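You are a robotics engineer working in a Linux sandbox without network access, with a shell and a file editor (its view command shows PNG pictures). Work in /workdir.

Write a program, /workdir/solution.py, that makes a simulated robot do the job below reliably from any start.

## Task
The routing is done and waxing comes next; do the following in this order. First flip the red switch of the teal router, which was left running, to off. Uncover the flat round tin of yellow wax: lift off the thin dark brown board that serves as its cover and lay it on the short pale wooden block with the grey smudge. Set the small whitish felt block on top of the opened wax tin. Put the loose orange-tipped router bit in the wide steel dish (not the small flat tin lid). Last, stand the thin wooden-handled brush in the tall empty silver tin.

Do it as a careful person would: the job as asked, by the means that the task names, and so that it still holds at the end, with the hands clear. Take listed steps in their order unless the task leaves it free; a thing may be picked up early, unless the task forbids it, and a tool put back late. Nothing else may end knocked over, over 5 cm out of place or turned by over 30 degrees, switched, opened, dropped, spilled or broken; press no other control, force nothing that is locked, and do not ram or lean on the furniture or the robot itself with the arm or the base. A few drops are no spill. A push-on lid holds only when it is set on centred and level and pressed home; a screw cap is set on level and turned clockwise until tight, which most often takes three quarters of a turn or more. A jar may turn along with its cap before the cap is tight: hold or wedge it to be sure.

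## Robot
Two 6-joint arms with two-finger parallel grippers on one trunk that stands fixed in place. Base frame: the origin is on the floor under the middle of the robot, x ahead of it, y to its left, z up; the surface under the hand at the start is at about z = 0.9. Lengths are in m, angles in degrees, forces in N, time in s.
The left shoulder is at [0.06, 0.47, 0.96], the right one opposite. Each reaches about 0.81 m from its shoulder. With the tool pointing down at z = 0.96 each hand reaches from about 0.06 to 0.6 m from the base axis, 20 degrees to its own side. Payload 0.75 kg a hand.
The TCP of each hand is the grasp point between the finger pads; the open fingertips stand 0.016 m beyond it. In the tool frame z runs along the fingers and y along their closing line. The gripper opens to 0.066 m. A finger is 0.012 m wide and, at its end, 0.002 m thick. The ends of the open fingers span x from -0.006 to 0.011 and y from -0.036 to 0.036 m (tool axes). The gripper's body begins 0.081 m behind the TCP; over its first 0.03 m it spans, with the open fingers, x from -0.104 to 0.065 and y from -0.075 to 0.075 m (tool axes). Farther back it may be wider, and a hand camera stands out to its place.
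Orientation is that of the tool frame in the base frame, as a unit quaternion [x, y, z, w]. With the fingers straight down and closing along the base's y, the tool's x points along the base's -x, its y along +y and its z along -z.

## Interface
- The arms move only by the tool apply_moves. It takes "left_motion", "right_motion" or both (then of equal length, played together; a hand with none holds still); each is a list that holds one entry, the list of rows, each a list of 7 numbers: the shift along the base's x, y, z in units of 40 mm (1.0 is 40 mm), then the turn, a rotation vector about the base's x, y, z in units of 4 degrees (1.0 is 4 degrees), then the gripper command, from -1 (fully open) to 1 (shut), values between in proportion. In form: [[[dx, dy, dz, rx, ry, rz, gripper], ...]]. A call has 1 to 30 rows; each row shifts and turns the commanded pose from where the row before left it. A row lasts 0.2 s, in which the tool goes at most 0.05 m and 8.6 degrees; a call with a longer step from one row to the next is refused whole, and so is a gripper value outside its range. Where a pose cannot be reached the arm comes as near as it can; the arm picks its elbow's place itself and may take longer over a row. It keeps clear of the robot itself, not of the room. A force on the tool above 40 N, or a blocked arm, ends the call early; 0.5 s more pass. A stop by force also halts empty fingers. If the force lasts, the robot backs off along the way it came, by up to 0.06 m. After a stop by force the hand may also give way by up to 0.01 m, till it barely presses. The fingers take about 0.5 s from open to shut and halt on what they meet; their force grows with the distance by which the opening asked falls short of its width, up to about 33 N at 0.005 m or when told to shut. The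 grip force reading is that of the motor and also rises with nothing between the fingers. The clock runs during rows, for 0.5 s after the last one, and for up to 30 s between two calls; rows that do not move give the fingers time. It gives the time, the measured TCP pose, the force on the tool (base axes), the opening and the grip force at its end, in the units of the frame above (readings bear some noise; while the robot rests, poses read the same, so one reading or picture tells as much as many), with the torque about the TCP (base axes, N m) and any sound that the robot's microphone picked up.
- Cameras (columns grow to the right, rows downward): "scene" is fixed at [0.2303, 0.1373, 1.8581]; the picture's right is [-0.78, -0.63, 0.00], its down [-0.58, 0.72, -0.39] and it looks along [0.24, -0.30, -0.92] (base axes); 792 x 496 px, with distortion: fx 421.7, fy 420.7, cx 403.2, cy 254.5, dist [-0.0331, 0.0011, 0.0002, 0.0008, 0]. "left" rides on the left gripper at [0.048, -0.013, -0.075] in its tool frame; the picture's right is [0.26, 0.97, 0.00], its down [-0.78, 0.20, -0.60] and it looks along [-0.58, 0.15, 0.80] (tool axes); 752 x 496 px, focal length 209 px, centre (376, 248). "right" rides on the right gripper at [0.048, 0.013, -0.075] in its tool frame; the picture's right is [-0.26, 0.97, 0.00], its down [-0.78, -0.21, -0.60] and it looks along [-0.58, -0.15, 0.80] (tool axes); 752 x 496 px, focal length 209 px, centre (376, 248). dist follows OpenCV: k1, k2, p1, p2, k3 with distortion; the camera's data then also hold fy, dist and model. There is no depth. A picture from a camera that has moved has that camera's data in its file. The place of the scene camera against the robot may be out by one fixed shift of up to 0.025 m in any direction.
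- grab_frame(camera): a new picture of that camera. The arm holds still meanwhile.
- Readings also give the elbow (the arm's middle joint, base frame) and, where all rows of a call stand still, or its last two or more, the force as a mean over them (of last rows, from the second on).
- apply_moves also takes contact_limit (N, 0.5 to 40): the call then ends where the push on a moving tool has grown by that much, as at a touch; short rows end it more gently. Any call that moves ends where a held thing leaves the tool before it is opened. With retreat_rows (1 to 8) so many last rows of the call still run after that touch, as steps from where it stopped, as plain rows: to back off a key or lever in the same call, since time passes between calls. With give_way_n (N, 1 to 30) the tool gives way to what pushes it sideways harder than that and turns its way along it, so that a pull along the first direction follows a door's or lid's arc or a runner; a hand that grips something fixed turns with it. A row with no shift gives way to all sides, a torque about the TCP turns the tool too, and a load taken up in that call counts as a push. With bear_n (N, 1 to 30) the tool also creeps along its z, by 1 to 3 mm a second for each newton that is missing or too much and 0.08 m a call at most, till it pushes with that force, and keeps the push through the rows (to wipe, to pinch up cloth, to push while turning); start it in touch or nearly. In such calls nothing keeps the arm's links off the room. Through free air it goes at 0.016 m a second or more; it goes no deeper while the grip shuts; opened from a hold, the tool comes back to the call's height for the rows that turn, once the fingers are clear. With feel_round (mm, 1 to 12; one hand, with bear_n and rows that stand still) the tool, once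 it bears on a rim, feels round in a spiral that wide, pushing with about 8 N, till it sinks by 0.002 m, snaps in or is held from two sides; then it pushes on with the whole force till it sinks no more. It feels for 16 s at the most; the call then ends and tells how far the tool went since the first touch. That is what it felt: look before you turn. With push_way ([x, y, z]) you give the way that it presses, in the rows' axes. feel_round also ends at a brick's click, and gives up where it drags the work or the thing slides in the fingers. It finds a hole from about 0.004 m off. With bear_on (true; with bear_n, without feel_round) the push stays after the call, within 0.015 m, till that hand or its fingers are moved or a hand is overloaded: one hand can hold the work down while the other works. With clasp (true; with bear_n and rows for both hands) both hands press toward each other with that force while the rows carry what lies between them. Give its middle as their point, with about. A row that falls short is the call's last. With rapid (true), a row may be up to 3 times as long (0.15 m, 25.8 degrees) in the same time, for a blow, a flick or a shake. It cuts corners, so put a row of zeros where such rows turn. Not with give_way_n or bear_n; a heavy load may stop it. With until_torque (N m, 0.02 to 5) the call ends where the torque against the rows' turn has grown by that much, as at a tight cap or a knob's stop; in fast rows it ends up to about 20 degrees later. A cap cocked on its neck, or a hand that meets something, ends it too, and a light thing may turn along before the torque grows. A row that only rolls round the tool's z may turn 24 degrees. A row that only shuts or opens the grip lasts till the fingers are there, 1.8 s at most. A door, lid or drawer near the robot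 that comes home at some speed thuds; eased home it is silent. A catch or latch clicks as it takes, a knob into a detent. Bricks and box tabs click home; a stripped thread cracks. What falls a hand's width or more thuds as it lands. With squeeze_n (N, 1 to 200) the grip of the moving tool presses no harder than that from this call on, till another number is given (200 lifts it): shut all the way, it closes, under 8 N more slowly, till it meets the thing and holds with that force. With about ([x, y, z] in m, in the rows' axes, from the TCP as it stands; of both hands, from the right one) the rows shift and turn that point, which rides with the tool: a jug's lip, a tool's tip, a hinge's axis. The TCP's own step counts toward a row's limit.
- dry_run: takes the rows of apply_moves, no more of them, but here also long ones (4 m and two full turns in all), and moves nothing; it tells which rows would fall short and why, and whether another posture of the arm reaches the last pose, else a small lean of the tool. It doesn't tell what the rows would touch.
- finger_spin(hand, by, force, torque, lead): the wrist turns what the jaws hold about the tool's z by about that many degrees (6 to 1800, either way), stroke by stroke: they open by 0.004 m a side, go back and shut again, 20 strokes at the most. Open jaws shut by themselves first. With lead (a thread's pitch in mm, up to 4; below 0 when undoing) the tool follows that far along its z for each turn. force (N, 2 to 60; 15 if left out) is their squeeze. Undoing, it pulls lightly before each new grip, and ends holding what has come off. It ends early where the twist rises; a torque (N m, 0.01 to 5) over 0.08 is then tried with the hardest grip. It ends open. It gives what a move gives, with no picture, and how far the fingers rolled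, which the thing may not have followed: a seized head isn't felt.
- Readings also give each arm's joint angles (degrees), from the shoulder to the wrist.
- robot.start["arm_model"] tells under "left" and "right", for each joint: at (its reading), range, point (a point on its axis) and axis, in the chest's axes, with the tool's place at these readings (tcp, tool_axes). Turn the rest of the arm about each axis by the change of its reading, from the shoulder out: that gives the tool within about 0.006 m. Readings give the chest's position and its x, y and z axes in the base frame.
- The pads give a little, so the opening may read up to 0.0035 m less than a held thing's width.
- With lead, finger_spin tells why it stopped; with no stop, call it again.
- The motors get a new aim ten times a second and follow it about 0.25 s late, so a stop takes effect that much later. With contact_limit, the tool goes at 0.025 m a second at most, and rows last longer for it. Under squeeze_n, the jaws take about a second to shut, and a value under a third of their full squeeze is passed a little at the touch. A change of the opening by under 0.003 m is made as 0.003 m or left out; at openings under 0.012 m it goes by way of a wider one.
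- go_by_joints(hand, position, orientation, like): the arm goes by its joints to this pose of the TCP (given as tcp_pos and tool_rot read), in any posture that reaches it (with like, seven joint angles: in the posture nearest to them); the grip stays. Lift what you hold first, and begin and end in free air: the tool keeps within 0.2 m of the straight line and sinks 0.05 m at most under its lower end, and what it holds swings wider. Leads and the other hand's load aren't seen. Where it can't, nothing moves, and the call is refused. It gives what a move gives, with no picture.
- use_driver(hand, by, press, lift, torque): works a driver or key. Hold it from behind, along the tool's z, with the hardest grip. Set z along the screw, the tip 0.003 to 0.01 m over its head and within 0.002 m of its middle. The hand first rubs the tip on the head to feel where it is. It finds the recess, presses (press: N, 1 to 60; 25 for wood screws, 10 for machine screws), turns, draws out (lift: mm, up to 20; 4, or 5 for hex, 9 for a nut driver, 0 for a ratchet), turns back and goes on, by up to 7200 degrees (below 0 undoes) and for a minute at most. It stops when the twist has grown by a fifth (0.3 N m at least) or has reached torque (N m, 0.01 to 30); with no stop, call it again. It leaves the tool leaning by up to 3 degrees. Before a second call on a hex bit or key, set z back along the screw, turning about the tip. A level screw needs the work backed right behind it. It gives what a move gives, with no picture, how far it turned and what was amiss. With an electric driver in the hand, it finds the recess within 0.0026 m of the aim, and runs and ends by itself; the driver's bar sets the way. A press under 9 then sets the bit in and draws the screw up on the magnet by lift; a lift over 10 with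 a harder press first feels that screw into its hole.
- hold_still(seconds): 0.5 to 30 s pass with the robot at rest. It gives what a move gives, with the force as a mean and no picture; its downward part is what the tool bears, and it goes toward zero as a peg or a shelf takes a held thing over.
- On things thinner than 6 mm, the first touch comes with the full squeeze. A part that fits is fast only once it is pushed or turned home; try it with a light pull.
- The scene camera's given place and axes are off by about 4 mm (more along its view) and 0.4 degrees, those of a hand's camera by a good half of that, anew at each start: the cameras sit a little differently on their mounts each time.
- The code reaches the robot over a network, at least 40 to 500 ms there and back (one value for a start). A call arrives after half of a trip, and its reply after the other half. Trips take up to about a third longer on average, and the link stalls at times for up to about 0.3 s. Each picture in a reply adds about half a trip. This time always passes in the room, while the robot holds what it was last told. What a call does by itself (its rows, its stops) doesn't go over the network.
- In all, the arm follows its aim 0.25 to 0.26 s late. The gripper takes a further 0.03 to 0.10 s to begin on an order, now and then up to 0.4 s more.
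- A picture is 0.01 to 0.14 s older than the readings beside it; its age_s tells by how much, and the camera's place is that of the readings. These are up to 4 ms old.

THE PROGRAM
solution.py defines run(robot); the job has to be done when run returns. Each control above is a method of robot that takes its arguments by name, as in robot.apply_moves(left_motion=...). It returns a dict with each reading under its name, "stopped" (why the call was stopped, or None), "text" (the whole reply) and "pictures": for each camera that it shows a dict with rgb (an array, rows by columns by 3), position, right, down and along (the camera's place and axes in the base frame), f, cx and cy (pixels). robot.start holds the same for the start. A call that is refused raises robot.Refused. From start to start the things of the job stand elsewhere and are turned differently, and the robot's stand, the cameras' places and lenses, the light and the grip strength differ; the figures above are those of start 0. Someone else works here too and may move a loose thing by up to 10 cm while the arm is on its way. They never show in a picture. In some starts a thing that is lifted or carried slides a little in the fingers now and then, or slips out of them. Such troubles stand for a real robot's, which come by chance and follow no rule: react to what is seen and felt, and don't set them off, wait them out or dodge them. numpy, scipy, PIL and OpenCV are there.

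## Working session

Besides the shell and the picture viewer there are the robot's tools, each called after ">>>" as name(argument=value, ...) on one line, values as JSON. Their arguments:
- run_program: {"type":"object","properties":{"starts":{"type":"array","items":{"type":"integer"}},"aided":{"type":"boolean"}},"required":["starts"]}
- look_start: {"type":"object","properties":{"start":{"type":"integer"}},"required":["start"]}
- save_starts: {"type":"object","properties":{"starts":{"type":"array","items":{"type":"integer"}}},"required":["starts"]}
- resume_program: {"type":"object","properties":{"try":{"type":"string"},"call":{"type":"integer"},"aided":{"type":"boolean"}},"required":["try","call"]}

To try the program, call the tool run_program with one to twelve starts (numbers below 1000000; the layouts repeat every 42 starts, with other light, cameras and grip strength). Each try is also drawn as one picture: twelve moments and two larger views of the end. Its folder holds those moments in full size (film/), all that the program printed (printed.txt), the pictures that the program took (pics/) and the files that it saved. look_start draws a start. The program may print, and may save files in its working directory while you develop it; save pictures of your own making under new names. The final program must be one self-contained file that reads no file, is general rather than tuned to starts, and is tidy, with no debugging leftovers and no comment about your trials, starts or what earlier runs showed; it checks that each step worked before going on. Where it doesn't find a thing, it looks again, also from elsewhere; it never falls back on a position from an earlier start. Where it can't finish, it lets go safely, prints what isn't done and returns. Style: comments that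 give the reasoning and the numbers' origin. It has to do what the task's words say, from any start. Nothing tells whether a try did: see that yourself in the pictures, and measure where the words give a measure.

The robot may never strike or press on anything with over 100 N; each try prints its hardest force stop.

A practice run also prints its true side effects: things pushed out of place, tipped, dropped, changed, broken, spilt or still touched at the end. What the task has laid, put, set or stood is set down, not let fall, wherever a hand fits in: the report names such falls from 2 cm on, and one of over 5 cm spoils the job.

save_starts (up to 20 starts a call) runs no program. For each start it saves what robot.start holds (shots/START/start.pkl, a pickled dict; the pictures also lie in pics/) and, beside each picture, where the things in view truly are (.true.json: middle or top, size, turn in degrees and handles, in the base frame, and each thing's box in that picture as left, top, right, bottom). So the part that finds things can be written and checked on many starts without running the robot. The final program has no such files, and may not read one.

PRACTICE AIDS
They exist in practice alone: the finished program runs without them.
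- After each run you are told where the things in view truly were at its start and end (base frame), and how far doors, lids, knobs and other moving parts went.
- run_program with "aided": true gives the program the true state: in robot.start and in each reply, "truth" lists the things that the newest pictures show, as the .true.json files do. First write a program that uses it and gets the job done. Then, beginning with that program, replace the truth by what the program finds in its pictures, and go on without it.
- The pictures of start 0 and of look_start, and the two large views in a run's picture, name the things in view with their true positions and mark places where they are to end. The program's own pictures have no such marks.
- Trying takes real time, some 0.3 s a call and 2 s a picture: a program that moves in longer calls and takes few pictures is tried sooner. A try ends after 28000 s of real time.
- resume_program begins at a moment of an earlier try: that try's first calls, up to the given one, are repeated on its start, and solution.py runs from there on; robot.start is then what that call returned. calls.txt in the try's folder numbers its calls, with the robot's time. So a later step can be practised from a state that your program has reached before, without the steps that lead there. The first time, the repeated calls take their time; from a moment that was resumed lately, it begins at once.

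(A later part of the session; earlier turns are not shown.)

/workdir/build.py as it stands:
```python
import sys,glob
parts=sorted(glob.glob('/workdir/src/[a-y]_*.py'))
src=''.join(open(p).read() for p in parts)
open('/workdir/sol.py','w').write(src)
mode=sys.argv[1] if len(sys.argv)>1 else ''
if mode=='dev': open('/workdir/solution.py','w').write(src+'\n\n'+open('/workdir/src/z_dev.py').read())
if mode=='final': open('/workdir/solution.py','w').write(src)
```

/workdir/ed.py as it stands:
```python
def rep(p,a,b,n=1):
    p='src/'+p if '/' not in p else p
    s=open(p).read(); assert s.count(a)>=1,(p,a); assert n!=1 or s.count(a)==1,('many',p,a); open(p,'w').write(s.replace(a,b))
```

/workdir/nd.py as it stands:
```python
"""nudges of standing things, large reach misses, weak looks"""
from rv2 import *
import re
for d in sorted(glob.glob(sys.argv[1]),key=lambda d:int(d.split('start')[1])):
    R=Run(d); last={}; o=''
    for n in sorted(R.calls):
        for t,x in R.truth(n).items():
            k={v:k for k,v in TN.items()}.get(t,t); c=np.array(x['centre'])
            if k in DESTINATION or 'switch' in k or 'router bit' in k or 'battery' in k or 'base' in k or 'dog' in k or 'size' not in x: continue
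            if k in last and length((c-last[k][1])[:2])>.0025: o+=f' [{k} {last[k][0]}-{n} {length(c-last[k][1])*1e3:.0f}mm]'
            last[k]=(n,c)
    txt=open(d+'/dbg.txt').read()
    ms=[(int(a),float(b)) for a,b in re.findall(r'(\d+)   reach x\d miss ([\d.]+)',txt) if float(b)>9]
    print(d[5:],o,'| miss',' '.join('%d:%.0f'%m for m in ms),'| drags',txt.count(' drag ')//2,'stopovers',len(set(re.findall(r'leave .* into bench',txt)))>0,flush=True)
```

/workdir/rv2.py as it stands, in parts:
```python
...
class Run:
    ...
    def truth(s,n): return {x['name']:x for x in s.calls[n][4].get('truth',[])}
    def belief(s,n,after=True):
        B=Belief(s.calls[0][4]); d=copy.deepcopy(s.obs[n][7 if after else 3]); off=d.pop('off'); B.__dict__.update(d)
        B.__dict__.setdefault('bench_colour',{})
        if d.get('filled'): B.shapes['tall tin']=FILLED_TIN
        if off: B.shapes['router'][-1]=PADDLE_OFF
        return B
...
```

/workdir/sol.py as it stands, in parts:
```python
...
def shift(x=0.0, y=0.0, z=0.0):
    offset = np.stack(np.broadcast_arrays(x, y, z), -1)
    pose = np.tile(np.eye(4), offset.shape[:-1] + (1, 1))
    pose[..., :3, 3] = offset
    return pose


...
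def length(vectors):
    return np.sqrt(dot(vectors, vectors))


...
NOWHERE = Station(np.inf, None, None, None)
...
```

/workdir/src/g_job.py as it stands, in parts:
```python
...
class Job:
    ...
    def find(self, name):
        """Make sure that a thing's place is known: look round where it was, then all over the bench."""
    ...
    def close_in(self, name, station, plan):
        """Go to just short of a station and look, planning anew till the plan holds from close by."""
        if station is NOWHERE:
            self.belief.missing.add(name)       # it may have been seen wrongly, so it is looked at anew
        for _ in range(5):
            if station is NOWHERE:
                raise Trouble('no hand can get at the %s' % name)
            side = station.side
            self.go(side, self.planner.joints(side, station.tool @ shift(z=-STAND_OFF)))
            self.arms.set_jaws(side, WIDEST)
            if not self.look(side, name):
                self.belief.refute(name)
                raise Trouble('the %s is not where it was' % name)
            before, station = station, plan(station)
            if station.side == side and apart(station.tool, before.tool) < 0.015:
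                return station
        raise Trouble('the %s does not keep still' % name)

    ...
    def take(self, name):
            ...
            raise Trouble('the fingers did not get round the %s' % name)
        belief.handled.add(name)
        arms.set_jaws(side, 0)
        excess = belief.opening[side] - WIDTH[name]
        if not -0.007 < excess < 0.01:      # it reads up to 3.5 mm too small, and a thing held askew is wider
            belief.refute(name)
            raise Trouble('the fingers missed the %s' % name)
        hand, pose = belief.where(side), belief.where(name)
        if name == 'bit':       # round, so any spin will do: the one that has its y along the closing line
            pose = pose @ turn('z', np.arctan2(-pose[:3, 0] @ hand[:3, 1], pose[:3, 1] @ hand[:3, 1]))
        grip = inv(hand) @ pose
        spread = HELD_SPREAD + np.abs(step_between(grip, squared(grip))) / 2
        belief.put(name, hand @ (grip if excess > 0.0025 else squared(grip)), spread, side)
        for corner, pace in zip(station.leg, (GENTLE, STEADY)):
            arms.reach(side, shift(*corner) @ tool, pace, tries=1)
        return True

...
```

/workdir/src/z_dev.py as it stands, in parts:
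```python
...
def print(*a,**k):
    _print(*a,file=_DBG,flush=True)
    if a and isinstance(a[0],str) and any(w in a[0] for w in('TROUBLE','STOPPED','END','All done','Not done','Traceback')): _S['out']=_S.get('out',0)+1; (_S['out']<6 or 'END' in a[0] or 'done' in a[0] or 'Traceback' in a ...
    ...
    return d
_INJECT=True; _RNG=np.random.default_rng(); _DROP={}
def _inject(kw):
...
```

```bash
cd /workdir; export OMP_NUM_THREADS=1; python3 - <<'E'
from ed import rep
rep('g_job.py','''        if station is NOWHERE:
            self.belief.missing.add(name)       # it may have been seen wrongly, so it is looked at anew
''','''        if station is NOWHERE:      # it may have been seen wrongly, so it is looked at anew
            self.belief.missing.add(name)
            self.find(name)
''')
rep('g_job.py','''        if name == 'bit':
            return np.hypot(x, y) < 0.06
''','''        if name == 'bit':       # its head is on the dish's floor
            return length((pose @ shift(z=0.02) - destination)[:2, 3]) < 0.064
''')
rep('z_dev.py','_INJECT=True','_INJECT=False')
E
python3 build.py dev; python3 nd.py 'runs/015_start*' 2>&1 | cut -c1-200 | head -50
```

```text
015_start31  | miss  | drags 0 stopovers False
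015_start34  [wax tin 53-54 64mm] [wax tin 54-55 9mm] | miss 160:10 | drags 0 stopovers False
015_start35  [block 54-55 5mm] [tall tin 193-194 5mm] | miss  | drags 0 stopovers True
015_start37  [wax tin 67-68 3mm] | miss 67:20 68:21 | drags 4 stopovers False
015_start38  | miss 75:12 91:10 | drags 1 stopovers True
015_start39  [block 68-69 4mm] | miss 19:10 | drags 0 stopovers False
```

>>> run_program(starts=[42,43,44,45,46,47,53,55,60,64,68,74], aided=true)

```text
start 42: the program ran to its end; ended at 393 s after 182 calls; force stops 0; side effects: none; picture: runs/016_start42/film.png
truly, at the start (base frame, m): router switch middle [0.504, -0.05, 1.04], turned to 24.0 degrees (shut -24.0, open 24.0); walnut scrap middle [0.46, 0.14, 0.936], turned -90.0 degrees; maple offcut middle [0.661, 0.181, 0.91], turned -20.0 degrees; hard felt block middle [0.534, 0.04, 0.91], turned -141.0 degrees; open wax tin middle [0.46, 0.14, 0.915], turned -90.0 degrees; widest router bit middle [0.365, -0.176, 0.93], turned -23.0 degrees; steel parts dish middle [0.428, -0.304, 0.921], turned -176.0 degrees; glue brush middle [0.52, -0.188, 0.904], turned 176.0 degrees; brush tin middle [0.727, -0.248, 0.942], turned -32.0 degrees; blue-banded battery middle [0.55, -0.05, 1.099], turned -90.0 degrees; plunge router middle [0.55, -0.05, 1.005], turned -90.0 degrees; router base middle [0.549, -0.051, 0.912], slid to -0.0 (shut 0.0, open 0.014)
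truly, at the end (base frame, m): router switch middle [0.504, -0.05, 1.03], turned to -24.0 degrees (shut -24.0, open 24.0); walnut scrap middle [0.661, 0.18, 0.926], turned -19.0 degrees; maple offcut middle [0.66, 0.179, 0.91], turned -20.0 degrees; hard felt block middle [0.457, 0.14, 0.94], turned -119.0 degrees; open wax tin middle [0.46, 0.14, 0.915], turned -90.0 degrees; widest router bit middle [0.436, -0.313, 0.923], turned 91.0 degrees; steel parts dish middle [0.428, -0.304, 0.921], turned -176.0 degrees; glue brush middle [0.744, -0.237, 0.978], turned 33.0 degrees; brush tin middle [0.727, -0.248, 0.942], turned -32.0 degrees; glue-specked bar clamp middle [0.366, 0.586, 0.917], turned -95.0 degrees; glue-specked bar clamp trigger middle [0.379, 0.542, 0.917], turned to -0.0 degrees (shut 0.0, open 20.0); steel rule middle [0.46, 0.607, 0.921], turned -148.0 degrees; glue-specked bar clamp bar middle [0.5, 0.596, 0.917], slid to 0.1159 (shut 0.0, open 0.198)
truly, parts that move: router switch turns from -24 (shut) to 24 (open) degrees: 24 at the start, -24 to 24 on the way, -24 at the end; router base slides from 0 (shut) to 14 (open) mm: -0 at the start, -0 to -0 on the way, -0 at the end; glue-specked bar clamp release lever turns from 0 (shut) to 10 (open) degrees: -0 at the start, -0 to -0 on the way, -0 at the end; glue-specked bar clamp trigger turns from 0 (shut) to 20 (open) degrees: -0 at the start, -0 to -0 on the way, -0 at the end; glue-specked bar clamp bar slides from 0 (shut) to 198 (open) mm: 115.9 at the start, 115.9 to 115.9 on the way, 115.9 at the end; router bit turns from 0 (shut) to 360 (open) degrees: 164841 at the start, 164841 to 196743 on the way, 196743 at the end
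All done.
END sim 384 real 606 cpu 85

start 43: the program ran to its end; ended at 388 s after 184 calls; force stops 0; side effects: none; picture: runs/016_start43/film.png
truly, at the start (base frame, m): router switch middle [0.504, 0.0, 1.04], turned to 24.0 degrees (shut -24.0, open 24.0); walnut scrap middle [0.46, 0.19, 0.936], turned -90.0 degrees; maple offcut middle [0.711, 0.305, 0.91], turned 150.0 degrees; hard felt block middle [0.435, 0.031, 0.91], turned -134.0 degrees; open wax tin middle [0.46, 0.19, 0.915], turned -90.0 degrees; widest router bit middle [0.469, -0.059, 0.93], turned -13.0 degrees; steel parts dish middle [0.382, -0.24, 0.921], turned -165.0 degrees; glue brush middle [0.326, 0.005, 0.904], turned -99.0 degrees; brush tin middle [0.634, -0.31, 0.942], turned 57.0 degrees; glue-specked bar clamp trigger middle [0.379, 0.592, 0.917], turned to -0.0 degrees (shut 0.0, open 20.0); glue-specked bar clamp middle [0.366, 0.636, 0.917], turned -95.0 degrees; blue-banded battery middle [0.55, 0.0, 1.099], turned -90.0 degrees; glue-specked bar clamp release lever middle [0.388, 0.629, 0.917], turned to -0.0 degrees (shut 0.0, open 10.0); plunge router middle [0.55, 0.0, 1.005], turned -90.0 degrees; steel rule middle [0.46, 0.657, 0.921], turned -148.0 degrees; glue-specked bar clamp bar middle [0.5, 0.646, 0.917], slid to 0.1159 (shut 0.0, open 0.198)
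truly, at the end (base frame, m): router switch middle [0.504, -0.001, 1.03], turned to -24.0 degrees (shut -24.0, open 24.0); walnut scrap middle [0.713, 0.305, 0.926], turned -29.0 degrees; maple offcut middle [0.711, 0.305, 0.91], turned 150.0 degrees; hard felt block middle [0.459, 0.19, 0.94], turned 179.0 degrees; open wax tin middle [0.46, 0.19, 0.915], turned -90.0 degrees; widest router bit middle [0.387, -0.238, 0.923], turned 104.0 degrees; steel parts dish middle [0.382, -0.24, 0.921], turned -165.0 degrees; glue brush middle [0.641, -0.291, 0.978], turned 70.0 degrees; brush tin middle [0.634, -0.31, 0.942], turned 57.0 degrees; glue-specked bar clamp trigger middle [0.379, 0.592, 0.917], turned to -0.0 degrees (shut 0.0, open 20.0); steel rule middle [0.46, 0.657, 0.921], turned -148.0 degrees; glue-specked bar clamp bar middle [0.5, 0.646, 0.917], slid to 0.1159 (shut 0.0, open 0.198)
truly, parts that move: router switch turns from -24 (shut) to 24 (open) degrees: 24 at the start, -24 to 24 on the way, -24 at the end; glue-specked bar clamp trigger turns from 0 (shut) to 20 (open) degrees: -0 at the start, -0 to -0 on the way, -0 at the end; glue-specked bar clamp release lever turns from 0 (shut) to 10 (open) degrees: -0 at the start, -0 to -0 on the way, -0 at the end; glue-specked bar clamp bar slides from 0 (shut) to 198 (open) mm: 115.9 at the start, 115.9 to 115.9 on the way, 115.9 at the end; router base slides from 0 (shut) to 14 (open) mm: -0 at the start, -0 to 1 on the way, -0 at the end; router bit turns from 0 (shut) to 360 (open) degrees: 235318 at the start, 235318 to 404083 on the way, 404083 at the end
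   STOPPED 105 stopped in row 5 (right hand): the held thing left the tool; the commanded pose 
   STOPPED 148 stopped in row 10 (right hand): the held thing left the tool; the commanded pose
All done.
END sim 380 real 609 cpu 67

start 44: the program ran to its end; ended at 303 s after 141 calls; force stops 0; side effects: none; picture: runs/016_start44/film.png
truly, at the start (base frame, m): router switch middle [0.504, -0.05, 1.04], turned to 24.0 degrees (shut -24.0, open 24.0); walnut scrap middle [0.46, 0.14, 0.936], turned -90.0 degrees; maple offcut middle [0.601, 0.227, 0.91], turned -45.0 degrees; hard felt block middle [0.558, 0.068, 0.91], turned 115.0 degrees; open wax tin middle [0.46, 0.14, 0.915], turned -90.0 degrees; widest router bit middle [0.369, -0.184, 0.93], turned 14.0 degrees; steel parts dish middle [0.441, -0.319, 0.921], turned 62.0 degrees; glue brush middle [0.38, -0.046, 0.904], turned -90.0 degrees; brush tin middle [0.725, -0.216, 0.942], turned 132.0 degrees; blue-banded battery middle [0.55, -0.05, 1.099], turned -90.0 degrees; plunge router middle [0.55, -0.05, 1.005], turned -90.0 degrees; router base middle [0.549, -0.051, 0.912], slid to -0.0 (shut 0.0, open 0.014)
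truly, at the end (base frame, m): router switch middle [0.504, -0.049, 1.03], turned to -24.0 degrees (shut -24.0, open 24.0); walnut scrap middle [0.601, 0.227, 0.926], turned -45.0 degrees; maple offcut middle [0.601, 0.227, 0.91], turned -45.0 degrees; hard felt block middle [0.456, 0.151, 0.94], turned 123.0 degrees; open wax tin middle [0.467, 0.135, 0.915], turned -89.0 degrees; widest router bit middle [0.449, -0.318, 0.923], turned -90.0 degrees; steel parts dish middle [0.441, -0.319, 0.921], turned 62.0 degrees; glue brush middle [0.726, -0.216, 0.99], turned -97.0 degrees; brush tin middle [0.725, -0.216, 0.942], turned 132.0 degrees; glue-specked bar clamp middle [0.366, 0.586, 0.917], turned -95.0 degrees; glue-specked bar clamp release lever middle [0.388, 0.579, 0.917], turned to -0.0 degrees (shut 0.0, open 10.0); glue-specked bar clamp trigger middle [0.379, 0.542, 0.917], turned to -0.0 degrees (shut 0.0, open 20.0); steel rule middle [0.46, 0.607, 0.921], turned -148.0 degrees; glue-specked bar clamp bar middle [0.5, 0.596, 0.917], slid to 0.1159 (shut 0.0, open 0.198)
truly, parts that move: router switch turns from -24 (shut) to 24 (open) degrees: 24 at the start, -24 to 24 on the way, -24 at the end; router base slides from 0 (shut) to 14 (open) mm: -0 at the start, -0 to 3.2 on the way, -0 at the end; glue-specked bar clamp release lever turns from 0 (shut) to 10 (open) degrees: -0 at the start, -0 to -0 on the way, -0 at the end; glue-specked bar clamp trigger turns from 0 (shut) to 20 (open) degrees: -0 at the start, -0 to -0 on the way, -0 at the end; glue-specked bar clamp bar slides from 0 (shut) to 198 (open) mm: 115.9 at the start, 115.9 to 115.9 on the way, 115.9 at the end; router bit turns from 0 (shut) to 360 (open) degrees: 237979 at the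 start, 237979 to 316078 on the way, 316078 at the end
All done.
END sim 293 real 502 cpu 56

start 45: the program ran to its end; ended at 277 s after 145 calls; force stops 0; side effects: none; picture: runs/016_start45/film.png
truly, at the start (base frame, m): router switch middle [0.504, -0.05, 1.04], turned to 24.0 degrees (shut -24.0, open 24.0); walnut scrap middle [0.46, 0.14, 0.936], turned -90.0 degrees; maple offcut middle [0.605, 0.222, 0.91], turned 75.0 degrees; hard felt block middle [0.466, -0.016, 0.91], turned 70.0 degrees; open wax tin middle [0.46, 0.14, 0.915], turned -90.0 degrees; widest router bit middle [0.423, -0.135, 0.93], turned -13.0 degrees; steel parts dish middle [0.44, -0.341, 0.921], turned -4.0 degrees; glue brush middle [0.336, -0.071, 0.904], turned 88.0 degrees; brush tin middle [0.631, -0.203, 0.942], turned -90.0 degrees; glue-specked bar clamp trigger middle [0.379, 0.542, 0.917], turned to -0.0 degrees (shut 0.0, open 20.0); glue-specked bar clamp middle [0.366, 0.586, 0.917], turned -95.0 degrees; glue-specked bar clamp release lever middle [0.388, 0.579, 0.917], turned to -0.0 degrees (shut 0.0, open 10.0); blue-banded battery middle [0.55, -0.05, 1.099], turned -90.0 degrees; steel rule middle [0.46, 0.607, 0.921], turned -148.0 degrees; plunge router middle [0.55, -0.05, 1.005], turned -90.0 degrees; glue-specked bar clamp bar middle [0.5, 0.596, 0.917], slid to 0.1159 (shut 0.0, open 0.198)
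truly, at the end (base frame, m): router switch middle [0.504, -0.05, 1.03], turned to -24.0 degrees (shut -24.0, open 24.0); walnut scrap middle [0.606, 0.221, 0.926], turned -59.0 degrees; maple offcut middle [0.605, 0.222, 0.91], turned 75.0 degrees; hard felt block middle [0.459, 0.141, 0.94], turned 113.0 degrees; open wax tin middle [0.46, 0.14, 0.915], turned -90.0 degrees; widest router bit middle [0.441, -0.344, 0.923], turned -1.0 degrees; steel parts dish middle [0.44, -0.341, 0.921], turned -4.0 degrees; glue brush middle [0.636, -0.183, 0.978], turned 77.0 degrees; brush tin middle [0.631, -0.203, 0.942], turned -90.0 degrees; glue-specked bar clamp middle [0.366, 0.586, 0.917], turned -95.0 degrees; glue-specked bar clamp release lever middle [0.388, 0.579, 0.917], turned to -0.0 degrees (shut 0.0, open 10.0); glue-specked bar clamp trigger middle [0.379, 0.542, 0.917], turned to -0.0 degrees (shut 0.0, open 20.0); steel rule middle [0.46, 0.607, 0.921], turned -148.0 degrees; glue-specked bar clamp bar middle [0.5, 0.596, 0.917], slid to 0.1159 (shut 0.0, open 0.198)
truly, parts that move: router switch turns from -24 (shut) to 24 (open) degrees: 24 at the start, -24 to 24 on the way, -24 at the end; glue-specked bar clamp trigger turns from 0 (shut) to 20 (open) degrees: -0 at the start, -0 to -0 on the way, -0 at the end; glue-specked bar clamp release lever turns from 0 (shut) to 10 (open) degrees: -0 at the start, -0 to -0 on the way, -0 at the end; glue-specked bar clamp bar slides from 0 (shut) to 198 (open) mm: 115.9 at the start, 115.9 to 115.9 on the way, 115.9 at the end; router bit turns from 0 (shut) to 360 (open) degrees: 92933.9 at the start, 92933.9 to 192419 on the way, 192419 at the end; router base slides from 0 (shut) to 14 (open) mm: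 -0 at the start, -0 to 2.1 on the way, -0 at the end
All done.
END sim 268 real 452 cpu 50

start 46: the program ran to its end; ended at 257 s after 140 calls; force stops 0; side effects: none; picture: runs/016_start46/film.png
truly, at the start (base frame, m): router switch middle [0.554, 0.05, 1.04], turned to 24.0 degrees (shut -24.0, open 24.0); walnut scrap middle [0.51, 0.24, 0.936], turned -90.0 degrees; maple offcut middle [0.639, 0.21, 0.91], turned -100.0 degrees; hard felt block middle [0.515, 0.062, 0.91], turned 99.0 degrees; open wax tin middle [0.51, 0.24, 0.915], turned -90.0 degrees; widest router bit middle [0.422, -0.074, 0.93], turned 120.0 degrees; steel parts dish middle [0.46, -0.289, 0.921], turned 174.0 degrees; glue brush middle [0.432, 0.096, 0.904], turned -73.0 degrees; brush tin middle [0.681, -0.248, 0.942], turned 99.0 degrees; glue-specked bar clamp middle [0.416, 0.686, 0.917], turned -95.0 degrees; glue-specked bar clamp trigger middle [0.429, 0.642, 0.917], turned to -0.0 degrees (shut 0.0, open 20.0); glue-specked bar clamp release lever middle [0.438, 0.679, 0.917], turned to -0.0 degrees (shut 0.0, open 10.0); steel rule middle [0.51, 0.707, 0.921], turned -148.0 degrees; glue-specked bar clamp bar middle [0.55, 0.696, 0.917], slid to 0.1159 (shut 0.0, open 0.198); blue-banded battery middle [0.6, 0.05, 1.099], turned -90.0 degrees; plunge router middle [0.6, 0.05, 1.005], turned -90.0 degrees
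truly, at the end (base frame, m): router switch middle [0.554, 0.05, 1.03], turned to -24.0 degrees (shut -24.0, open 24.0); walnut scrap middle [0.639, 0.207, 0.926], turned -40.0 degrees; maple offcut middle [0.639, 0.21, 0.91], turned -100.0 degrees; hard felt block middle [0.509, 0.242, 0.94], turned 119.0 degrees; open wax tin middle [0.51, 0.24, 0.915], turned -90.0 degrees; widest router bit middle [0.465, -0.285, 0.923], turned -44.0 degrees; steel parts dish middle [0.46, -0.289, 0.921], turned 174.0 degrees; glue brush middle [0.665, -0.26, 0.979], turned -143.0 degrees; brush tin middle [0.682, -0.247, 0.942], turned 99.0 degrees
truly, parts that move: router switch turns from -24 (shut) to 24 (open) degrees: 24 at the start, -24 to 24 on the way, -24 at the end; glue-specked bar clamp trigger turns from 0 (shut) to 20 (open) degrees: -0 at the start, -0 to -0 on the way, -0 at the end; glue-specked bar clamp release lever turns from 0 (shut) to 10 (open) degrees: -0 at the start, -0 to -0 on the way, -0 at the end; glue-specked bar clamp bar slides from 0 (shut) to 198 (open) mm: 115.9 at the start, 115.9 to 115.9 on the way, 115.9 at the end; router base slides from 0 (shut) to 14 (open) mm: -0 at the start, -0 to -0 on the way, -0 at the end; router bit turns from 0 (shut) to 360 (open) degrees: 160983 at the start, 160983 to 187763 on the way, 187763 at the end
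   STOPPED 103 stopped in row 6 (right hand): the held thing left the tool; the commanded pose 
All done.
END sim 247 real 415 cpu 52

start 47: the program ran to its end; ended at 305 s after 140 calls; force stops 0; side effects: none; picture: runs/016_start47/film.png
truly, at the start (base frame, m): router switch middle [0.454, -0.05, 1.04], turned to 24.0 degrees (shut -24.0, open 24.0); walnut scrap middle [0.41, 0.14, 0.936], turned -90.0 degrees; maple offcut middle [0.531, 0.187, 0.91], turned -84.0 degrees; hard felt block middle [0.379, -0.012, 0.91], turned 2.0 degrees; open wax tin middle [0.41, 0.14, 0.915], turned -90.0 degrees; widest router bit middle [0.44, -0.245, 0.93], turned 171.0 degrees; steel parts dish middle [0.379, -0.364, 0.921], turned 95.0 degrees; glue brush middle [0.363, -0.096, 0.904], turned -152.0 degrees; brush tin middle [0.533, -0.226, 0.942], turned -55.0 degrees; blue-banded battery middle [0.5, -0.05, 1.099], turned -90.0 degrees; glue-specked bar clamp trigger middle [0.329, 0.542, 0.917], turned to -0.0 degrees (shut 0.0, open 20.0); glue-specked bar clamp release lever middle [0.338, 0.579, 0.917], turned to -0.0 degrees (shut 0.0, open 10.0); glue-specked bar clamp middle [0.316, 0.586, 0.917], turned -95.0 degrees; plunge router middle [0.5, -0.05, 1.005], turned -90.0 degrees; steel rule middle [0.41, 0.607, 0.921], turned -148.0 degrees; glue-specked bar clamp bar middle [0.45, 0.596, 0.917], slid to 0.1159 (shut 0.0, open 0.198)
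truly, at the end (base frame, m): router switch middle [0.454, -0.05, 1.03], turned to -24.0 degrees (shut -24.0, open 24.0); walnut scrap middle [0.53, 0.186, 0.926], turned -86.0 degrees; maple offcut middle [0.531, 0.187, 0.91], turned -84.0 degrees; hard felt block middle [0.41, 0.138, 0.94], turned -27.0 degrees; open wax tin middle [0.41, 0.14, 0.915], turned -90.0 degrees; widest router bit middle [0.381, -0.373, 0.923], turned -16.0 degrees; steel parts dish middle [0.379, -0.364, 0.921], turned 95.0 degrees; glue brush middle [0.536, -0.224, 0.99], turned -175.0 degrees; brush tin middle [0.533, -0.226, 0.942], turned -55.0 degrees; glue-specked bar clamp middle [0.316, 0.586, 0.917], turned -95.0 degrees; glue-specked bar clamp release lever middle [0.338, 0.579, 0.917], turned to -0.0 degrees (shut 0.0, open 10.0); glue-specked bar clamp trigger middle [0.329, 0.542, 0.917], turned to -0.0 degrees (shut 0.0, open 20.0); steel rule middle [0.41, 0.607, 0.921], turned -148.0 degrees; glue-specked bar clamp bar middle [0.45, 0.596, 0.917], slid to 0.1159 (shut 0.0, open 0.198); wax tin lid middle [0.559, -0.525, 0.904], turned -90.0 degrees
truly, parts that move: router switch turns from -24 (shut) to 24 (open) degrees: 24 at the start, -24 to 24 on the way, -24 at the end; glue-specked bar clamp trigger turns from 0 (shut) to 20 (open) degrees: -0 at the start, -0 to -0 on the way, -0 at the end; glue-specked bar clamp release lever turns from 0 (shut) to 10 (open) degrees: -0 at the start, -0 to -0 on the way, -0 at the end; glue-specked bar clamp bar slides from 0 (shut) to 198 (open) mm: 115.9 at the start, 115.9 to 115.9 on the way, 115.9 at the end; router base slides from 0 (shut) to 14 (open) mm: -0 at the start, -0 to 0.1 on the way, -0 at the end; router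 bit turns from 0 (shut) to 360 (open) degrees: 165739 at the start, 165739 to 204592 on the way, 204592 at the end
   STOPPED 35 stopped in row 5 (left hand): the held thing left the tool; the commanded pose i
All done.
END sim 294 real 478 cpu 47

start 53: the program ran to its end; ended at 278 s after 147 calls; force stops 0; side effects: none; picture: runs/016_start53/film.png
truly, at the start (base frame, m): router switch middle [0.504, 0.0, 1.04], turned to 24.0 degrees (shut -24.0, open 24.0); walnut scrap middle [0.46, 0.19, 0.936], turned -90.0 degrees; maple offcut middle [0.698, 0.238, 0.91], turned 44.0 degrees; hard felt block middle [0.465, 0.032, 0.91], turned 174.0 degrees; open wax tin middle [0.46, 0.19, 0.915], turned -90.0 degrees; widest router bit middle [0.475, -0.106, 0.93], turned 22.0 degrees; steel parts dish middle [0.36, -0.307, 0.921], turned 174.0 degrees; glue brush middle [0.369, -0.048, 0.904], turned -18.0 degrees; brush tin middle [0.573, -0.312, 0.942], turned -5.0 degrees; blue-banded battery middle [0.55, 0.0, 1.099], turned -90.0 degrees; plunge router middle [0.55, 0.0, 1.005], turned -90.0 degrees; router base middle [0.549, -0.001, 0.912], slid to -0.0 (shut 0.0, open 0.014)
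truly, at the end (base frame, m): router switch middle [0.504, 0.0, 1.03], turned to -24.0 degrees (shut -24.0, open 24.0); walnut scrap middle [0.697, 0.237, 0.926], turned -15.0 degrees; maple offcut middle [0.698, 0.238, 0.91], turned 44.0 degrees; hard felt block middle [0.463, 0.188, 0.94], turned 165.0 degrees; open wax tin middle [0.46, 0.19, 0.915], turned -90.0 degrees; widest router bit middle [0.361, -0.299, 0.923], turned -49.0 degrees; steel parts dish middle [0.36, -0.307, 0.921], turned 174.0 degrees; glue brush middle [0.583, -0.33, 0.979], turned -60.0 degrees; brush tin middle [0.573, -0.312, 0.942], turned -5.0 degrees; glue-specked bar clamp middle [0.366, 0.636, 0.917], turned -95.0 degrees; glue-specked bar clamp trigger middle [0.379, 0.592, 0.917], turned to -0.0 degrees (shut 0.0, open 20.0); glue-specked bar clamp release lever middle [0.388, 0.629, 0.917], turned to -0.0 degrees (shut 0.0, open 10.0); steel rule middle [0.46, 0.657, 0.921], turned -148.0 degrees; glue-specked bar clamp bar middle [0.5, 0.646, 0.917], slid to 0.1159 (shut 0.0, open 0.198)
truly, parts that move: router switch turns from -24 (shut) to 24 (open) degrees: 24 at the start, -24 to 24 on the way, -24 at the end; router base slides from 0 (shut) to 14 (open) mm: -0 at the start, -0 to 2.9 on the way, -0 at the end; glue-specked bar clamp trigger turns from 0 (shut) to 20 (open) degrees: -0 at the start, -0 to -0 on the way, -0 at the end; glue-specked bar clamp release lever turns from 0 (shut) to 10 (open) degrees: -0 at the start, -0 to -0 on the way, -0 at the end; glue-specked bar clamp bar slides from 0 (shut) to 198 (open) mm: 115.9 at the start, 115.9 to 115.9 on the way, 115.9 at the end; router bit turns from 0 (shut) to 360 (open) degrees: 165639 at the start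, 165639 to 197807 on the way, 197807 at the end
107 TROUBLE the brush has moved
All done.
END sim 272 real 421 cpu 44

start 55: the program ran to its end; ended at 444 s after 177 calls; force stops 0; side effects: none; picture: runs/016_start55/film.png
truly, at the start (base frame, m): router switch middle [0.504, 0.1, 1.04], turned to 24.0 degrees (shut -24.0, open 24.0); walnut scrap middle [0.46, 0.29, 0.936], turned -90.0 degrees; maple offcut middle [0.599, 0.209, 0.91], turned -27.0 degrees; hard felt block middle [0.329, 0.108, 0.91], turned 104.0 degrees; open wax tin middle [0.46, 0.29, 0.915], turned -90.0 degrees; widest router bit middle [0.556, -0.041, 0.93], turned -9.0 degrees; steel parts dish middle [0.406, -0.188, 0.921], turned 123.0 degrees; glue brush middle [0.527, 0.04, 0.904], turned -173.0 degrees; brush tin middle [0.579, -0.105, 0.942], turned -175.0 degrees; glue-specked bar clamp middle [0.367, 0.736, 0.917], turned -95.0 degrees; glue-specked bar clamp trigger middle [0.379, 0.692, 0.917], turned to -0.0 degrees (shut 0.0, open 20.0); glue-specked bar clamp release lever middle [0.388, 0.729, 0.917], turned to -0.0 degrees (shut 0.0, open 10.0); steel rule middle [0.46, 0.757, 0.921], turned -148.0 degrees; blue-banded battery middle [0.55, 0.1, 1.099], turned -90.0 degrees; glue-specked bar clamp bar middle [0.5, 0.746, 0.917], slid to 0.1159 (shut 0.0, open 0.198); plunge router middle [0.55, 0.1, 1.005], turned -90.0 degrees
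truly, at the end (base frame, m): router switch middle [0.504, 0.1, 1.03], turned to -24.0 degrees (shut -24.0, open 24.0); walnut scrap middle [0.599, 0.207, 0.926], turned -57.0 degrees; maple offcut middle [0.599, 0.209, 0.91], turned -27.0 degrees; hard felt block middle [0.465, 0.288, 0.94], turned 170.0 degrees; open wax tin middle [0.46, 0.29, 0.915], turned -90.0 degrees; widest router bit middle [0.403, -0.173, 0.923], turned -121.0 degrees; steel parts dish middle [0.409, -0.182, 0.921], turned 123.0 degrees; glue brush middle [0.64, -0.186, 0.979], turned -131.0 degrees; brush tin middle [0.654, -0.171, 0.942], turned -174.0 degrees
truly, parts that move: router switch turns from -24 (shut) to 24 (open) degrees: 24 at the start, -24 to 24 on the way, -24 at the end; glue-specked bar clamp trigger turns from 0 (shut) to 20 (open) degrees: -0 at the start, -0 to -0 on the way, -0 at the end; glue-specked bar clamp release lever turns from 0 (shut) to 10 (open) degrees: -0 at the start, -0 to -0 on the way, -0 at the end; glue-specked bar clamp bar slides from 0 (shut) to 198 (open) mm: 115.9 at the start, 115.9 to 115.9 on the way, 115.9 at the end; router base slides from 0 (shut) to 14 (open) mm: -0 at the start, -0 to 1.1 on the way, -0 at the end; router bit turns from 0 (shut) to 360 (open) degrees: 345839 at the start, 345839 to 382397 on the way, 382397 at the end
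128 TROUBLE no hand can get at the brush
All done.
END sim 435 real 694 cpu 132

start 60: the program ran to its end; ended at 344 s after 162 calls; force stops 0; side effects: none; picture: runs/016_start60/film.png
truly, at the start (base frame, m): router switch middle [0.504, 0.0, 1.04], turned to 24.0 degrees (shut -24.0, open 24.0); walnut scrap middle [0.46, 0.19, 0.936], turned -90.0 degrees; maple offcut middle [0.681, 0.239, 0.91], turned 118.0 degrees; hard felt block middle [0.552, 0.157, 0.91], turned 165.0 degrees; open wax tin middle [0.46, 0.19, 0.915], turned -90.0 degrees; widest router bit middle [0.418, -0.123, 0.93], turned -112.0 degrees; steel parts dish middle [0.422, -0.341, 0.921], turned -10.0 degrees; glue brush middle [0.385, 0.018, 0.904], turned 28.0 degrees; brush tin middle [0.698, -0.186, 0.942], turned -10.0 degrees; blue-banded battery middle [0.55, 0.0, 1.099], turned -90.0 degrees; plunge router middle [0.55, 0.0, 1.005], turned -90.0 degrees; router base middle [0.549, -0.001, 0.912], slid to -0.0 (shut 0.0, open 0.014)
truly, at the end (base frame, m): router switch middle [0.504, 0.0, 1.03], turned to -24.0 degrees (shut -24.0, open 24.0); walnut scrap middle [0.683, 0.239, 0.926], turned -32.0 degrees; maple offcut middle [0.682, 0.24, 0.91], turned 118.0 degrees; hard felt block middle [0.475, 0.272, 0.94], turned 149.0 degrees; open wax tin middle [0.475, 0.271, 0.915], turned -91.0 degrees; widest router bit middle [0.421, -0.335, 0.923], turned 118.0 degrees; steel parts dish middle [0.422, -0.341, 0.921], turned -10.0 degrees; glue brush middle [0.719, -0.185, 0.978], turned 2.0 degrees; brush tin middle [0.698, -0.186, 0.942], turned -10.0 degrees
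truly, parts that move: router switch turns from -24 (shut) to 24 (open) degrees: 24 at the start, -24 to 24 on the way, -24 at the end; router base slides from 0 (shut) to 14 (open) mm: -0 at the start, -0 to 1.2 on the way, -0 at the end; glue-specked bar clamp trigger turns from 0 (shut) to 20 (open) degrees: -0 at the start, -0 to -0 on the way, -0 at the end; glue-specked bar clamp release lever turns from 0 (shut) to 10 (open) degrees: -0 at the start, -0 to -0 on the way, -0 at the end; glue-specked bar clamp bar slides from 0 (shut) to 198 (open) mm: 115.9 at the start, 115.9 to 115.9 on the way, 115.9 at the end; router bit turns from 0 (shut) to 360 (open) degrees: 177779 at the start, 177779 to 222286 on the way, 222286 at the end
 51 TROUBLE the felt is not where it was
All done.
END sim 336 real 500 cpu 51

start 64: the program ran to its end; ended at 305 s after 143 calls; force stops 0; side effects: none; picture: runs/016_start64/film.png
truly, at the start (base frame, m): router switch middle [0.504, -0.05, 1.04], turned to 24.0 degrees (shut -24.0, open 24.0); walnut scrap middle [0.46, 0.14, 0.936], turned -90.0 degrees; maple offcut middle [0.652, 0.165, 0.91], turned -15.0 degrees; hard felt block middle [0.5, 0.027, 0.91], turned 56.0 degrees; open wax tin middle [0.46, 0.14, 0.915], turned -90.0 degrees; widest router bit middle [0.544, -0.219, 0.93], turned -32.0 degrees; steel parts dish middle [0.438, -0.346, 0.921], turned -122.0 degrees; glue brush middle [0.384, -0.066, 0.904], turned -178.0 degrees; brush tin middle [0.609, -0.334, 0.942], turned -33.0 degrees; glue-specked bar clamp trigger middle [0.379, 0.542, 0.917], turned to -0.0 degrees (shut 0.0, open 20.0); glue-specked bar clamp middle [0.366, 0.586, 0.917], turned -95.0 degrees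; glue-specked bar clamp release lever middle [0.388, 0.579, 0.917], turned to -0.0 degrees (shut 0.0, open 10.0); blue-banded battery middle [0.55, -0.05, 1.099], turned -90.0 degrees; steel rule middle [0.46, 0.607, 0.921], turned -148.0 degrees; plunge router middle [0.55, -0.05, 1.005], turned -90.0 degrees; glue-specked bar clamp bar middle [0.5, 0.596, 0.917], slid to 0.1159 (shut 0.0, open 0.198)
truly, at the end (base frame, m): router switch middle [0.504, -0.05, 1.03], turned to -24.0 degrees (shut -24.0, open 24.0); walnut scrap middle [0.653, 0.166, 0.926], turned -15.0 degrees; maple offcut middle [0.652, 0.165, 0.91], turned -15.0 degrees; hard felt block middle [0.461, 0.144, 0.94], turned 173.0 degrees; open wax tin middle [0.46, 0.144, 0.915], turned -91.0 degrees; widest router bit middle [0.438, -0.328, 0.923], turned -75.0 degrees; steel parts dish middle [0.438, -0.346, 0.921], turned -122.0 degrees; glue brush middle [0.607, -0.331, 0.99], turned 71.0 degrees; brush tin middle [0.609, -0.334, 0.942], turned -33.0 degrees
truly, parts that move: router switch turns from -24 (shut) to 24 (open) degrees: 24 at the start, -24 to 24 on the way, -24 at the end; glue-specked bar clamp trigger turns from 0 (shut) to 20 (open) degrees: -0 at the start, -0 to -0 on the way, -0 at the end; glue-specked bar clamp release lever turns from 0 (shut) to 10 (open) degrees: -0 at the start, -0 to -0 on the way, -0 at the end; glue-specked bar clamp bar slides from 0 (shut) to 198 (open) mm: 115.9 at the start, 115.9 to 115.9 on the way, 115.9 at the end; router base slides from 0 (shut) to 14 (open) mm: -0 at the start, -0 to -0 on the way, -0 at the end; router bit turns from 0 (shut) to 360 (open) degrees: 160185 at the start, 160185 to 191621 on the way, 191621 at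 the end
All done.
END sim 294 real 462 cpu 50

start 68: the program ran to its end; ended at 269 s after 133 calls; force stops 0; side effects: none; picture: runs/016_start68/film.png
truly, at the start (base frame, m): router switch middle [0.504, -0.05, 1.04], turned to 24.0 degrees (shut -24.0, open 24.0); walnut scrap middle [0.46, 0.14, 0.936], turned -90.0 degrees; maple offcut middle [0.718, 0.253, 0.91], turned 161.0 degrees; hard felt block middle [0.478, -0.046, 0.91], turned 102.0 degrees; open wax tin middle [0.46, 0.14, 0.915], turned -90.0 degrees; widest router bit middle [0.432, -0.194, 0.93], turned -9.0 degrees; steel parts dish middle [0.374, -0.332, 0.921], turned -54.0 degrees; glue brush middle [0.493, -0.141, 0.904], turned -173.0 degrees; brush tin middle [0.626, -0.377, 0.942], turned -103.0 degrees; glue-specked bar clamp trigger middle [0.379, 0.542, 0.917], turned to -0.0 degrees (shut 0.0, open 20.0); glue-specked bar clamp middle [0.366, 0.586, 0.917], turned -95.0 degrees; glue-specked bar clamp release lever middle [0.388, 0.579, 0.917], turned to -0.0 degrees (shut 0.0, open 10.0); blue-banded battery middle [0.55, -0.05, 1.099], turned -90.0 degrees; steel rule middle [0.46, 0.607, 0.921], turned -148.0 degrees; plunge router middle [0.55, -0.05, 1.005], turned -90.0 degrees; glue-specked bar clamp bar middle [0.5, 0.596, 0.917], slid to 0.1159 (shut 0.0, open 0.198)
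truly, at the end (base frame, m): router switch middle [0.504, -0.05, 1.03], turned to -24.0 degrees (shut -24.0, open 24.0); walnut scrap middle [0.72, 0.256, 0.926], turned -4.0 degrees; maple offcut middle [0.718, 0.257, 0.91], turned 160.0 degrees; hard felt block middle [0.456, 0.139, 0.94], turned 150.0 degrees; open wax tin middle [0.457, 0.139, 0.915], turned -89.0 degrees; widest router bit middle [0.38, -0.329, 0.923], turned -76.0 degrees; steel parts dish middle [0.374, -0.332, 0.921], turned -54.0 degrees; glue brush middle [0.626, -0.377, 0.99], turned 157.0 degrees; brush tin middle [0.626, -0.377, 0.942], turned -103.0 degrees; glue-specked bar clamp middle [0.366, 0.586, 0.917], turned -95.0 degrees; glue-specked bar clamp release lever middle [0.388, 0.579, 0.917], turned to -0.0 degrees (shut 0.0, open 10.0); glue-specked bar clamp trigger middle [0.379, 0.542, 0.917], turned to -0.0 degrees (shut 0.0, open 20.0); steel rule middle [0.46, 0.607, 0.921], turned -148.0 degrees; glue-specked bar clamp bar middle [0.5, 0.596, 0.917], slid to 0.1159 (shut 0.0, open 0.198)
truly, parts that move: router switch turns from -24 (shut) to 24 (open) degrees: 24 at the start, -24 to 24 on the way, -24 at the end; glue-specked bar clamp trigger turns from 0 (shut) to 20 (open) degrees: -0 at the start, -0 to -0 on the way, -0 at the end; glue-specked bar clamp release lever turns from 0 (shut) to 10 (open) degrees: -0 at the start, -0 to -0 on the way, -0 at the end; glue-specked bar clamp bar slides from 0 (shut) to 198 (open) mm: 115.9 at the start, 115.9 to 115.9 on the way, 115.9 at the end; router base slides from 0 (shut) to 14 (open) mm: -0 at the start, -0 to -0 on the way, -0 at the end; router bit turns from 0 (shut) to 360 (open) degrees: 154098 at the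 start, 154098 to 177984 on the way, 177984 at the end
All done.
END sim 259 real 438 cpu 56

start 74: the program ran to its end; ended at 262 s after 133 calls; force stops 0; side effects: none; picture: runs/016_start74/film.png
truly, at the start (base frame, m): router switch middle [0.504, 0.0, 1.04], turned to 24.0 degrees (shut -24.0, open 24.0); walnut scrap middle [0.46, 0.19, 0.936], turned -90.0 degrees; maple offcut middle [0.726, 0.246, 0.91], turned 33.0 degrees; hard felt block middle [0.354, 0.069, 0.91], turned 56.0 degrees; open wax tin middle [0.46, 0.19, 0.915], turned -90.0 degrees; widest router bit middle [0.42, -0.131, 0.93], turned -160.0 degrees; steel parts dish middle [0.47, -0.25, 0.921], turned -90.0 degrees; glue brush middle [0.338, -0.256, 0.904], turned 77.0 degrees; brush tin middle [0.626, -0.259, 0.942], turned -161.0 degrees; glue-specked bar clamp trigger middle [0.379, 0.592, 0.917], turned to -0.0 degrees (shut 0.0, open 20.0); glue-specked bar clamp middle [0.366, 0.636, 0.917], turned -95.0 degrees; glue-specked bar clamp release lever middle [0.388, 0.629, 0.917], turned to -0.0 degrees (shut 0.0, open 10.0); blue-banded battery middle [0.55, 0.0, 1.099], turned -90.0 degrees; steel rule middle [0.46, 0.657, 0.921], turned -148.0 degrees; plunge router middle [0.55, 0.0, 1.005], turned -90.0 degrees; glue-specked bar clamp bar middle [0.5, 0.646, 0.917], slid to 0.1159 (shut 0.0, open 0.198)
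truly, at the end (base frame, m): router switch middle [0.504, 0.001, 1.03], turned to -24.0 degrees (shut -24.0, open 24.0); walnut scrap middle [0.707, 0.23, 0.926], turned -12.0 degrees; maple offcut middle [0.726, 0.246, 0.91], turned 33.0 degrees; hard felt block middle [0.459, 0.189, 0.94], turned 10.0 degrees; open wax tin middle [0.46, 0.19, 0.915], turned -90.0 degrees; widest router bit middle [0.476, -0.245, 0.923], turned 88.0 degrees; steel parts dish middle [0.47, -0.25, 0.921], turned -90.0 degrees; glue brush middle [0.625, -0.26, 0.99], turned 157.0 degrees; brush tin middle [0.626, -0.259, 0.942], turned -161.0 degrees; glue-specked bar clamp middle [0.366, 0.636, 0.917], turned -95.0 degrees; glue-specked bar clamp trigger middle [0.379, 0.592, 0.917], turned to -0.0 degrees (shut 0.0, open 20.0); glue-specked bar clamp release lever middle [0.388, 0.629, 0.917], turned to -0.0 degrees (shut 0.0, open 10.0); steel rule middle [0.46, 0.657, 0.921], turned -148.0 degrees; glue-specked bar clamp bar middle [0.5, 0.646, 0.917], slid to 0.1159 (shut 0.0, open 0.198)
truly, parts that move: router switch turns from -24 (shut) to 24 (open) degrees: 24 at the start, -24 to 24 on the way, -24 at the end; glue-specked bar clamp trigger turns from 0 (shut) to 20 (open) degrees: -0 at the start, -0 to -0 on the way, -0 at the end; glue-specked bar clamp release lever turns from 0 (shut) to 10 (open) degrees: -0 at the start, -0 to -0 on the way, -0 at the end; glue-specked bar clamp bar slides from 0 (shut) to 198 (open) mm: 115.9 at the start, 115.9 to 115.9 on the way, 115.9 at the end; router base slides from 0 (shut) to 14 (open) mm: -0 at the start, -0 to -0 on the way, -0 at the end; router bit turns from 0 (shut) to 360 (open) degrees: 156127 at the start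, 156127 to 192951 on the way, 192951 at the end
All done.
END sim 252 real 413 cpu 46
```

```bash
cd /workdir; export OMP_NUM_THREADS=1; python3 nd.py 'runs/016_start*' 2>&1 | cut -c1-200; ./dd 16.44 45 82 "felt wax tin" | cut -c1-140
```

```text
016_start42  | miss 173:10 | drags 3 stopovers False
016_start43  | miss  | drags 0 stopovers False
016_start44  [wax tin 73-74 4mm] [wax tin 74-75 3mm] | miss 28:18 77:17 79:31 133:18 | drags 0 stopovers False
016_start45  | miss 19:13 59:12 | drags 1 stopovers False
016_start46  | miss 21:9 102:10 | drags 0 stopovers False
016_start47  | miss  | drags 0 stopovers False
016_start53  | miss  | drags 0 stopovers False
016_start55  [tall tin 83-84 99mm] [dish 104-105 7mm] | miss  | drags 0 stopovers False
016_start60  [wax tin 49-50 57mm] [wax tin 50-51 21mm] [wax tin 73-74 3mm] [wax tin 74-75 3mm] | miss  | drags 0 stopovers True
016_start64  [wax tin 81-82 4mm] | miss 59:14 | drags 1 stopovers False
016_start68  [wax tin 30-31 3mm] [block 44-45 4mm] | miss  | drags 0 stopovers False
016_start74  | miss  | drags 0 stopovers False
 45 reach x1 miss 1.2 [ 0.8 -0. 0.7]
 46 t116 look left 0.2s
 46 leave left cost 0.2 az -45 tilt 16 q [ 21 35 64 7 67 -26] into block leg [ 0 0 62] 0.0s
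 48 t118 look left 0.2s
 48 leave left cost 0.2 az -45 tilt 16 q [ 21 34 65 7 67 -26] into block leg [ 0 0 62] 0.0s
 50 t121 look left 0.2s
 50 leave left cost 0.3 az -45 tilt 16 q [ 21 35 63 7 67 -25] into block leg [ 0 0 62] 0.0s
 50 reach x0 miss 2.5 [-0.2 -0. 1.9] F
 52 reach x2 miss 2.6 [1.6 0.1 1.7]
 53 t125 look left 0.6s
 54 reach x1 miss 1.9 [-0.1 0. 1.6]
 56 reach x1 miss 1.3 [-0.4 -0.6 0.5]
 57 t131 look left 0.2s
 59 t136 look scene 0.9s felt 0.53/0.7 mv3 e[-1 0 0]
 59 pick felt left cost 2.8 az -55 tilt 32 q [ 35 38 66 14 46 -26] into wax tin leg [39 31 16] 0.6s
 61 t143 look left 0.4s felt 0.60/1.0 mv4 e[-1 0 -1]
 61 pick felt left cost 2.9 az -52 tilt 32 q [ 36 38 66 11 45 -21] into wax tin leg [39 31 16] 0.3s
 62 reach x1 miss 1.7 [-1.2 1. -0.3]
 63 t145 look left 0.4s felt 0.52/1.0 mv2 e[-1 -1 -1]
 64 reach x1 miss 1.2 [ 0. -0.7 -0.1]
 65 shut 47.5
 66 reach x1 miss 5.7 [-1.3 1.9 -4.6]
 67 reach x1 miss 2.7 [-0.4 -0.1 2.5]
 68 t153 look left 0.4s felt 0.48/0.7 mv32 e[ 0 -6 22]
 68 leave left cost 2.5 az -45 tilt 24 q [ 38 15 97 4 44 -13] into wax tin leg [ 0 0 62] 0.1s
 70 t157 look left 0.6s wax tin 0.49/1.0 mv2 e[-2 0 0] felt 0.39/0.7 mv3 e[ 2 -10 21]
 70 leave left cost 2.6 az -47 tilt 23 q [ 38 16 96 5 45 -14] into wax tin leg [ 0 0 62] 0.1s
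 72 t159 look left 0.6s wax tin 0.54/1.0 mv1 e[-3 1 0] felt 0.45/0.7 mv14 e[ 1 -10 28]
 72 leave left cost 3.3 az -46 tilt 16 q [ 38 19 90 3 55 -12] into wax tin leg [ 0 0 62] 0.1s
 73 reach x1 miss 1.5 [1.1 0.2 0.2]
 75 reach x2 miss 4.5 [-0.4 -1.8 3.4]
 76 t167 look left 0.5s wax tin 0.57/0.5 mv8 e[-2 1 0] felt 0.31/0.6 mv6 e[ 3 -12 25]
 77 reach x1 miss 16.9 [ 2.1 -2.2 15. ]
 79 reach x1 miss 31.4 [ -2.7 7. -29.4]
 80 t174 look left 0.9s felt 0.69/1.0 mv44 e[-2 2 0]
 82 t179 look scene 0.7s
 82 pick bit right cost 1.5 az -35 tilt 48 q [ 64 18 99 -49 78 116] into dish leg [ 0 0 62] 1.3s
```

```bash
cd /workdir; export OMP_NUM_THREADS=1; python3 rv2.py 16.44:63,68,72,76 && python3 -c "
from rv2 import *
R=Run('16.44')
for k in (63,68,70,72,76,80): print(k,R.truth(k).get('hard felt block'),R.calls[k][4].get('left_opening'))
"
```

```text
63 {'name': 'hard felt block', 'centre': [0.558, 0.068, 0.91], 'size': [0.065, 0.045, 0.02], 'yaw': 115.0, 'tilt': 0, 'foot_top_z': [0.9, 0.92]} None
68 {'name': 'hard felt block', 'centre': [0.596, 0.099, 0.929], 'size': [0.065, 0.045, 0.02], 'yaw': 115.0, 'tilt': 0, 'foot_top_z': [0.919, 0.939]} None
70 {'name': 'hard felt block', 'centre': [0.452, 0.153, 0.986], 'size': [0.065, 0.045, 0.02], 'yaw': 120.0, 'tilt': 9, 'foot_top_z': [0.972, 1.001]} None
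72 {'name': 'hard felt block', 'centre': [0.456, 0.149, 0.992], 'size': [0.065, 0.045, 0.02], 'yaw': 120.0, 'tilt': 8, 'foot_top_z': [0.977, 1.007]} None
76 {'name': 'hard felt block', 'centre': [0.453, 0.152, 0.942], 'size': [0.065, 0.045, 0.02], 'yaw': 123.0, 'tilt': 4, 'foot_top_z': [0.93, 0.953]} None
80 {'name': 'hard felt block', 'centre': [0.456, 0.151, 0.94], 'size': [0.065, 0.045, 0.02], 'yaw': 123.0, 'tilt': 0, 'foot_top_z': [0.93, 0.95]} None
```

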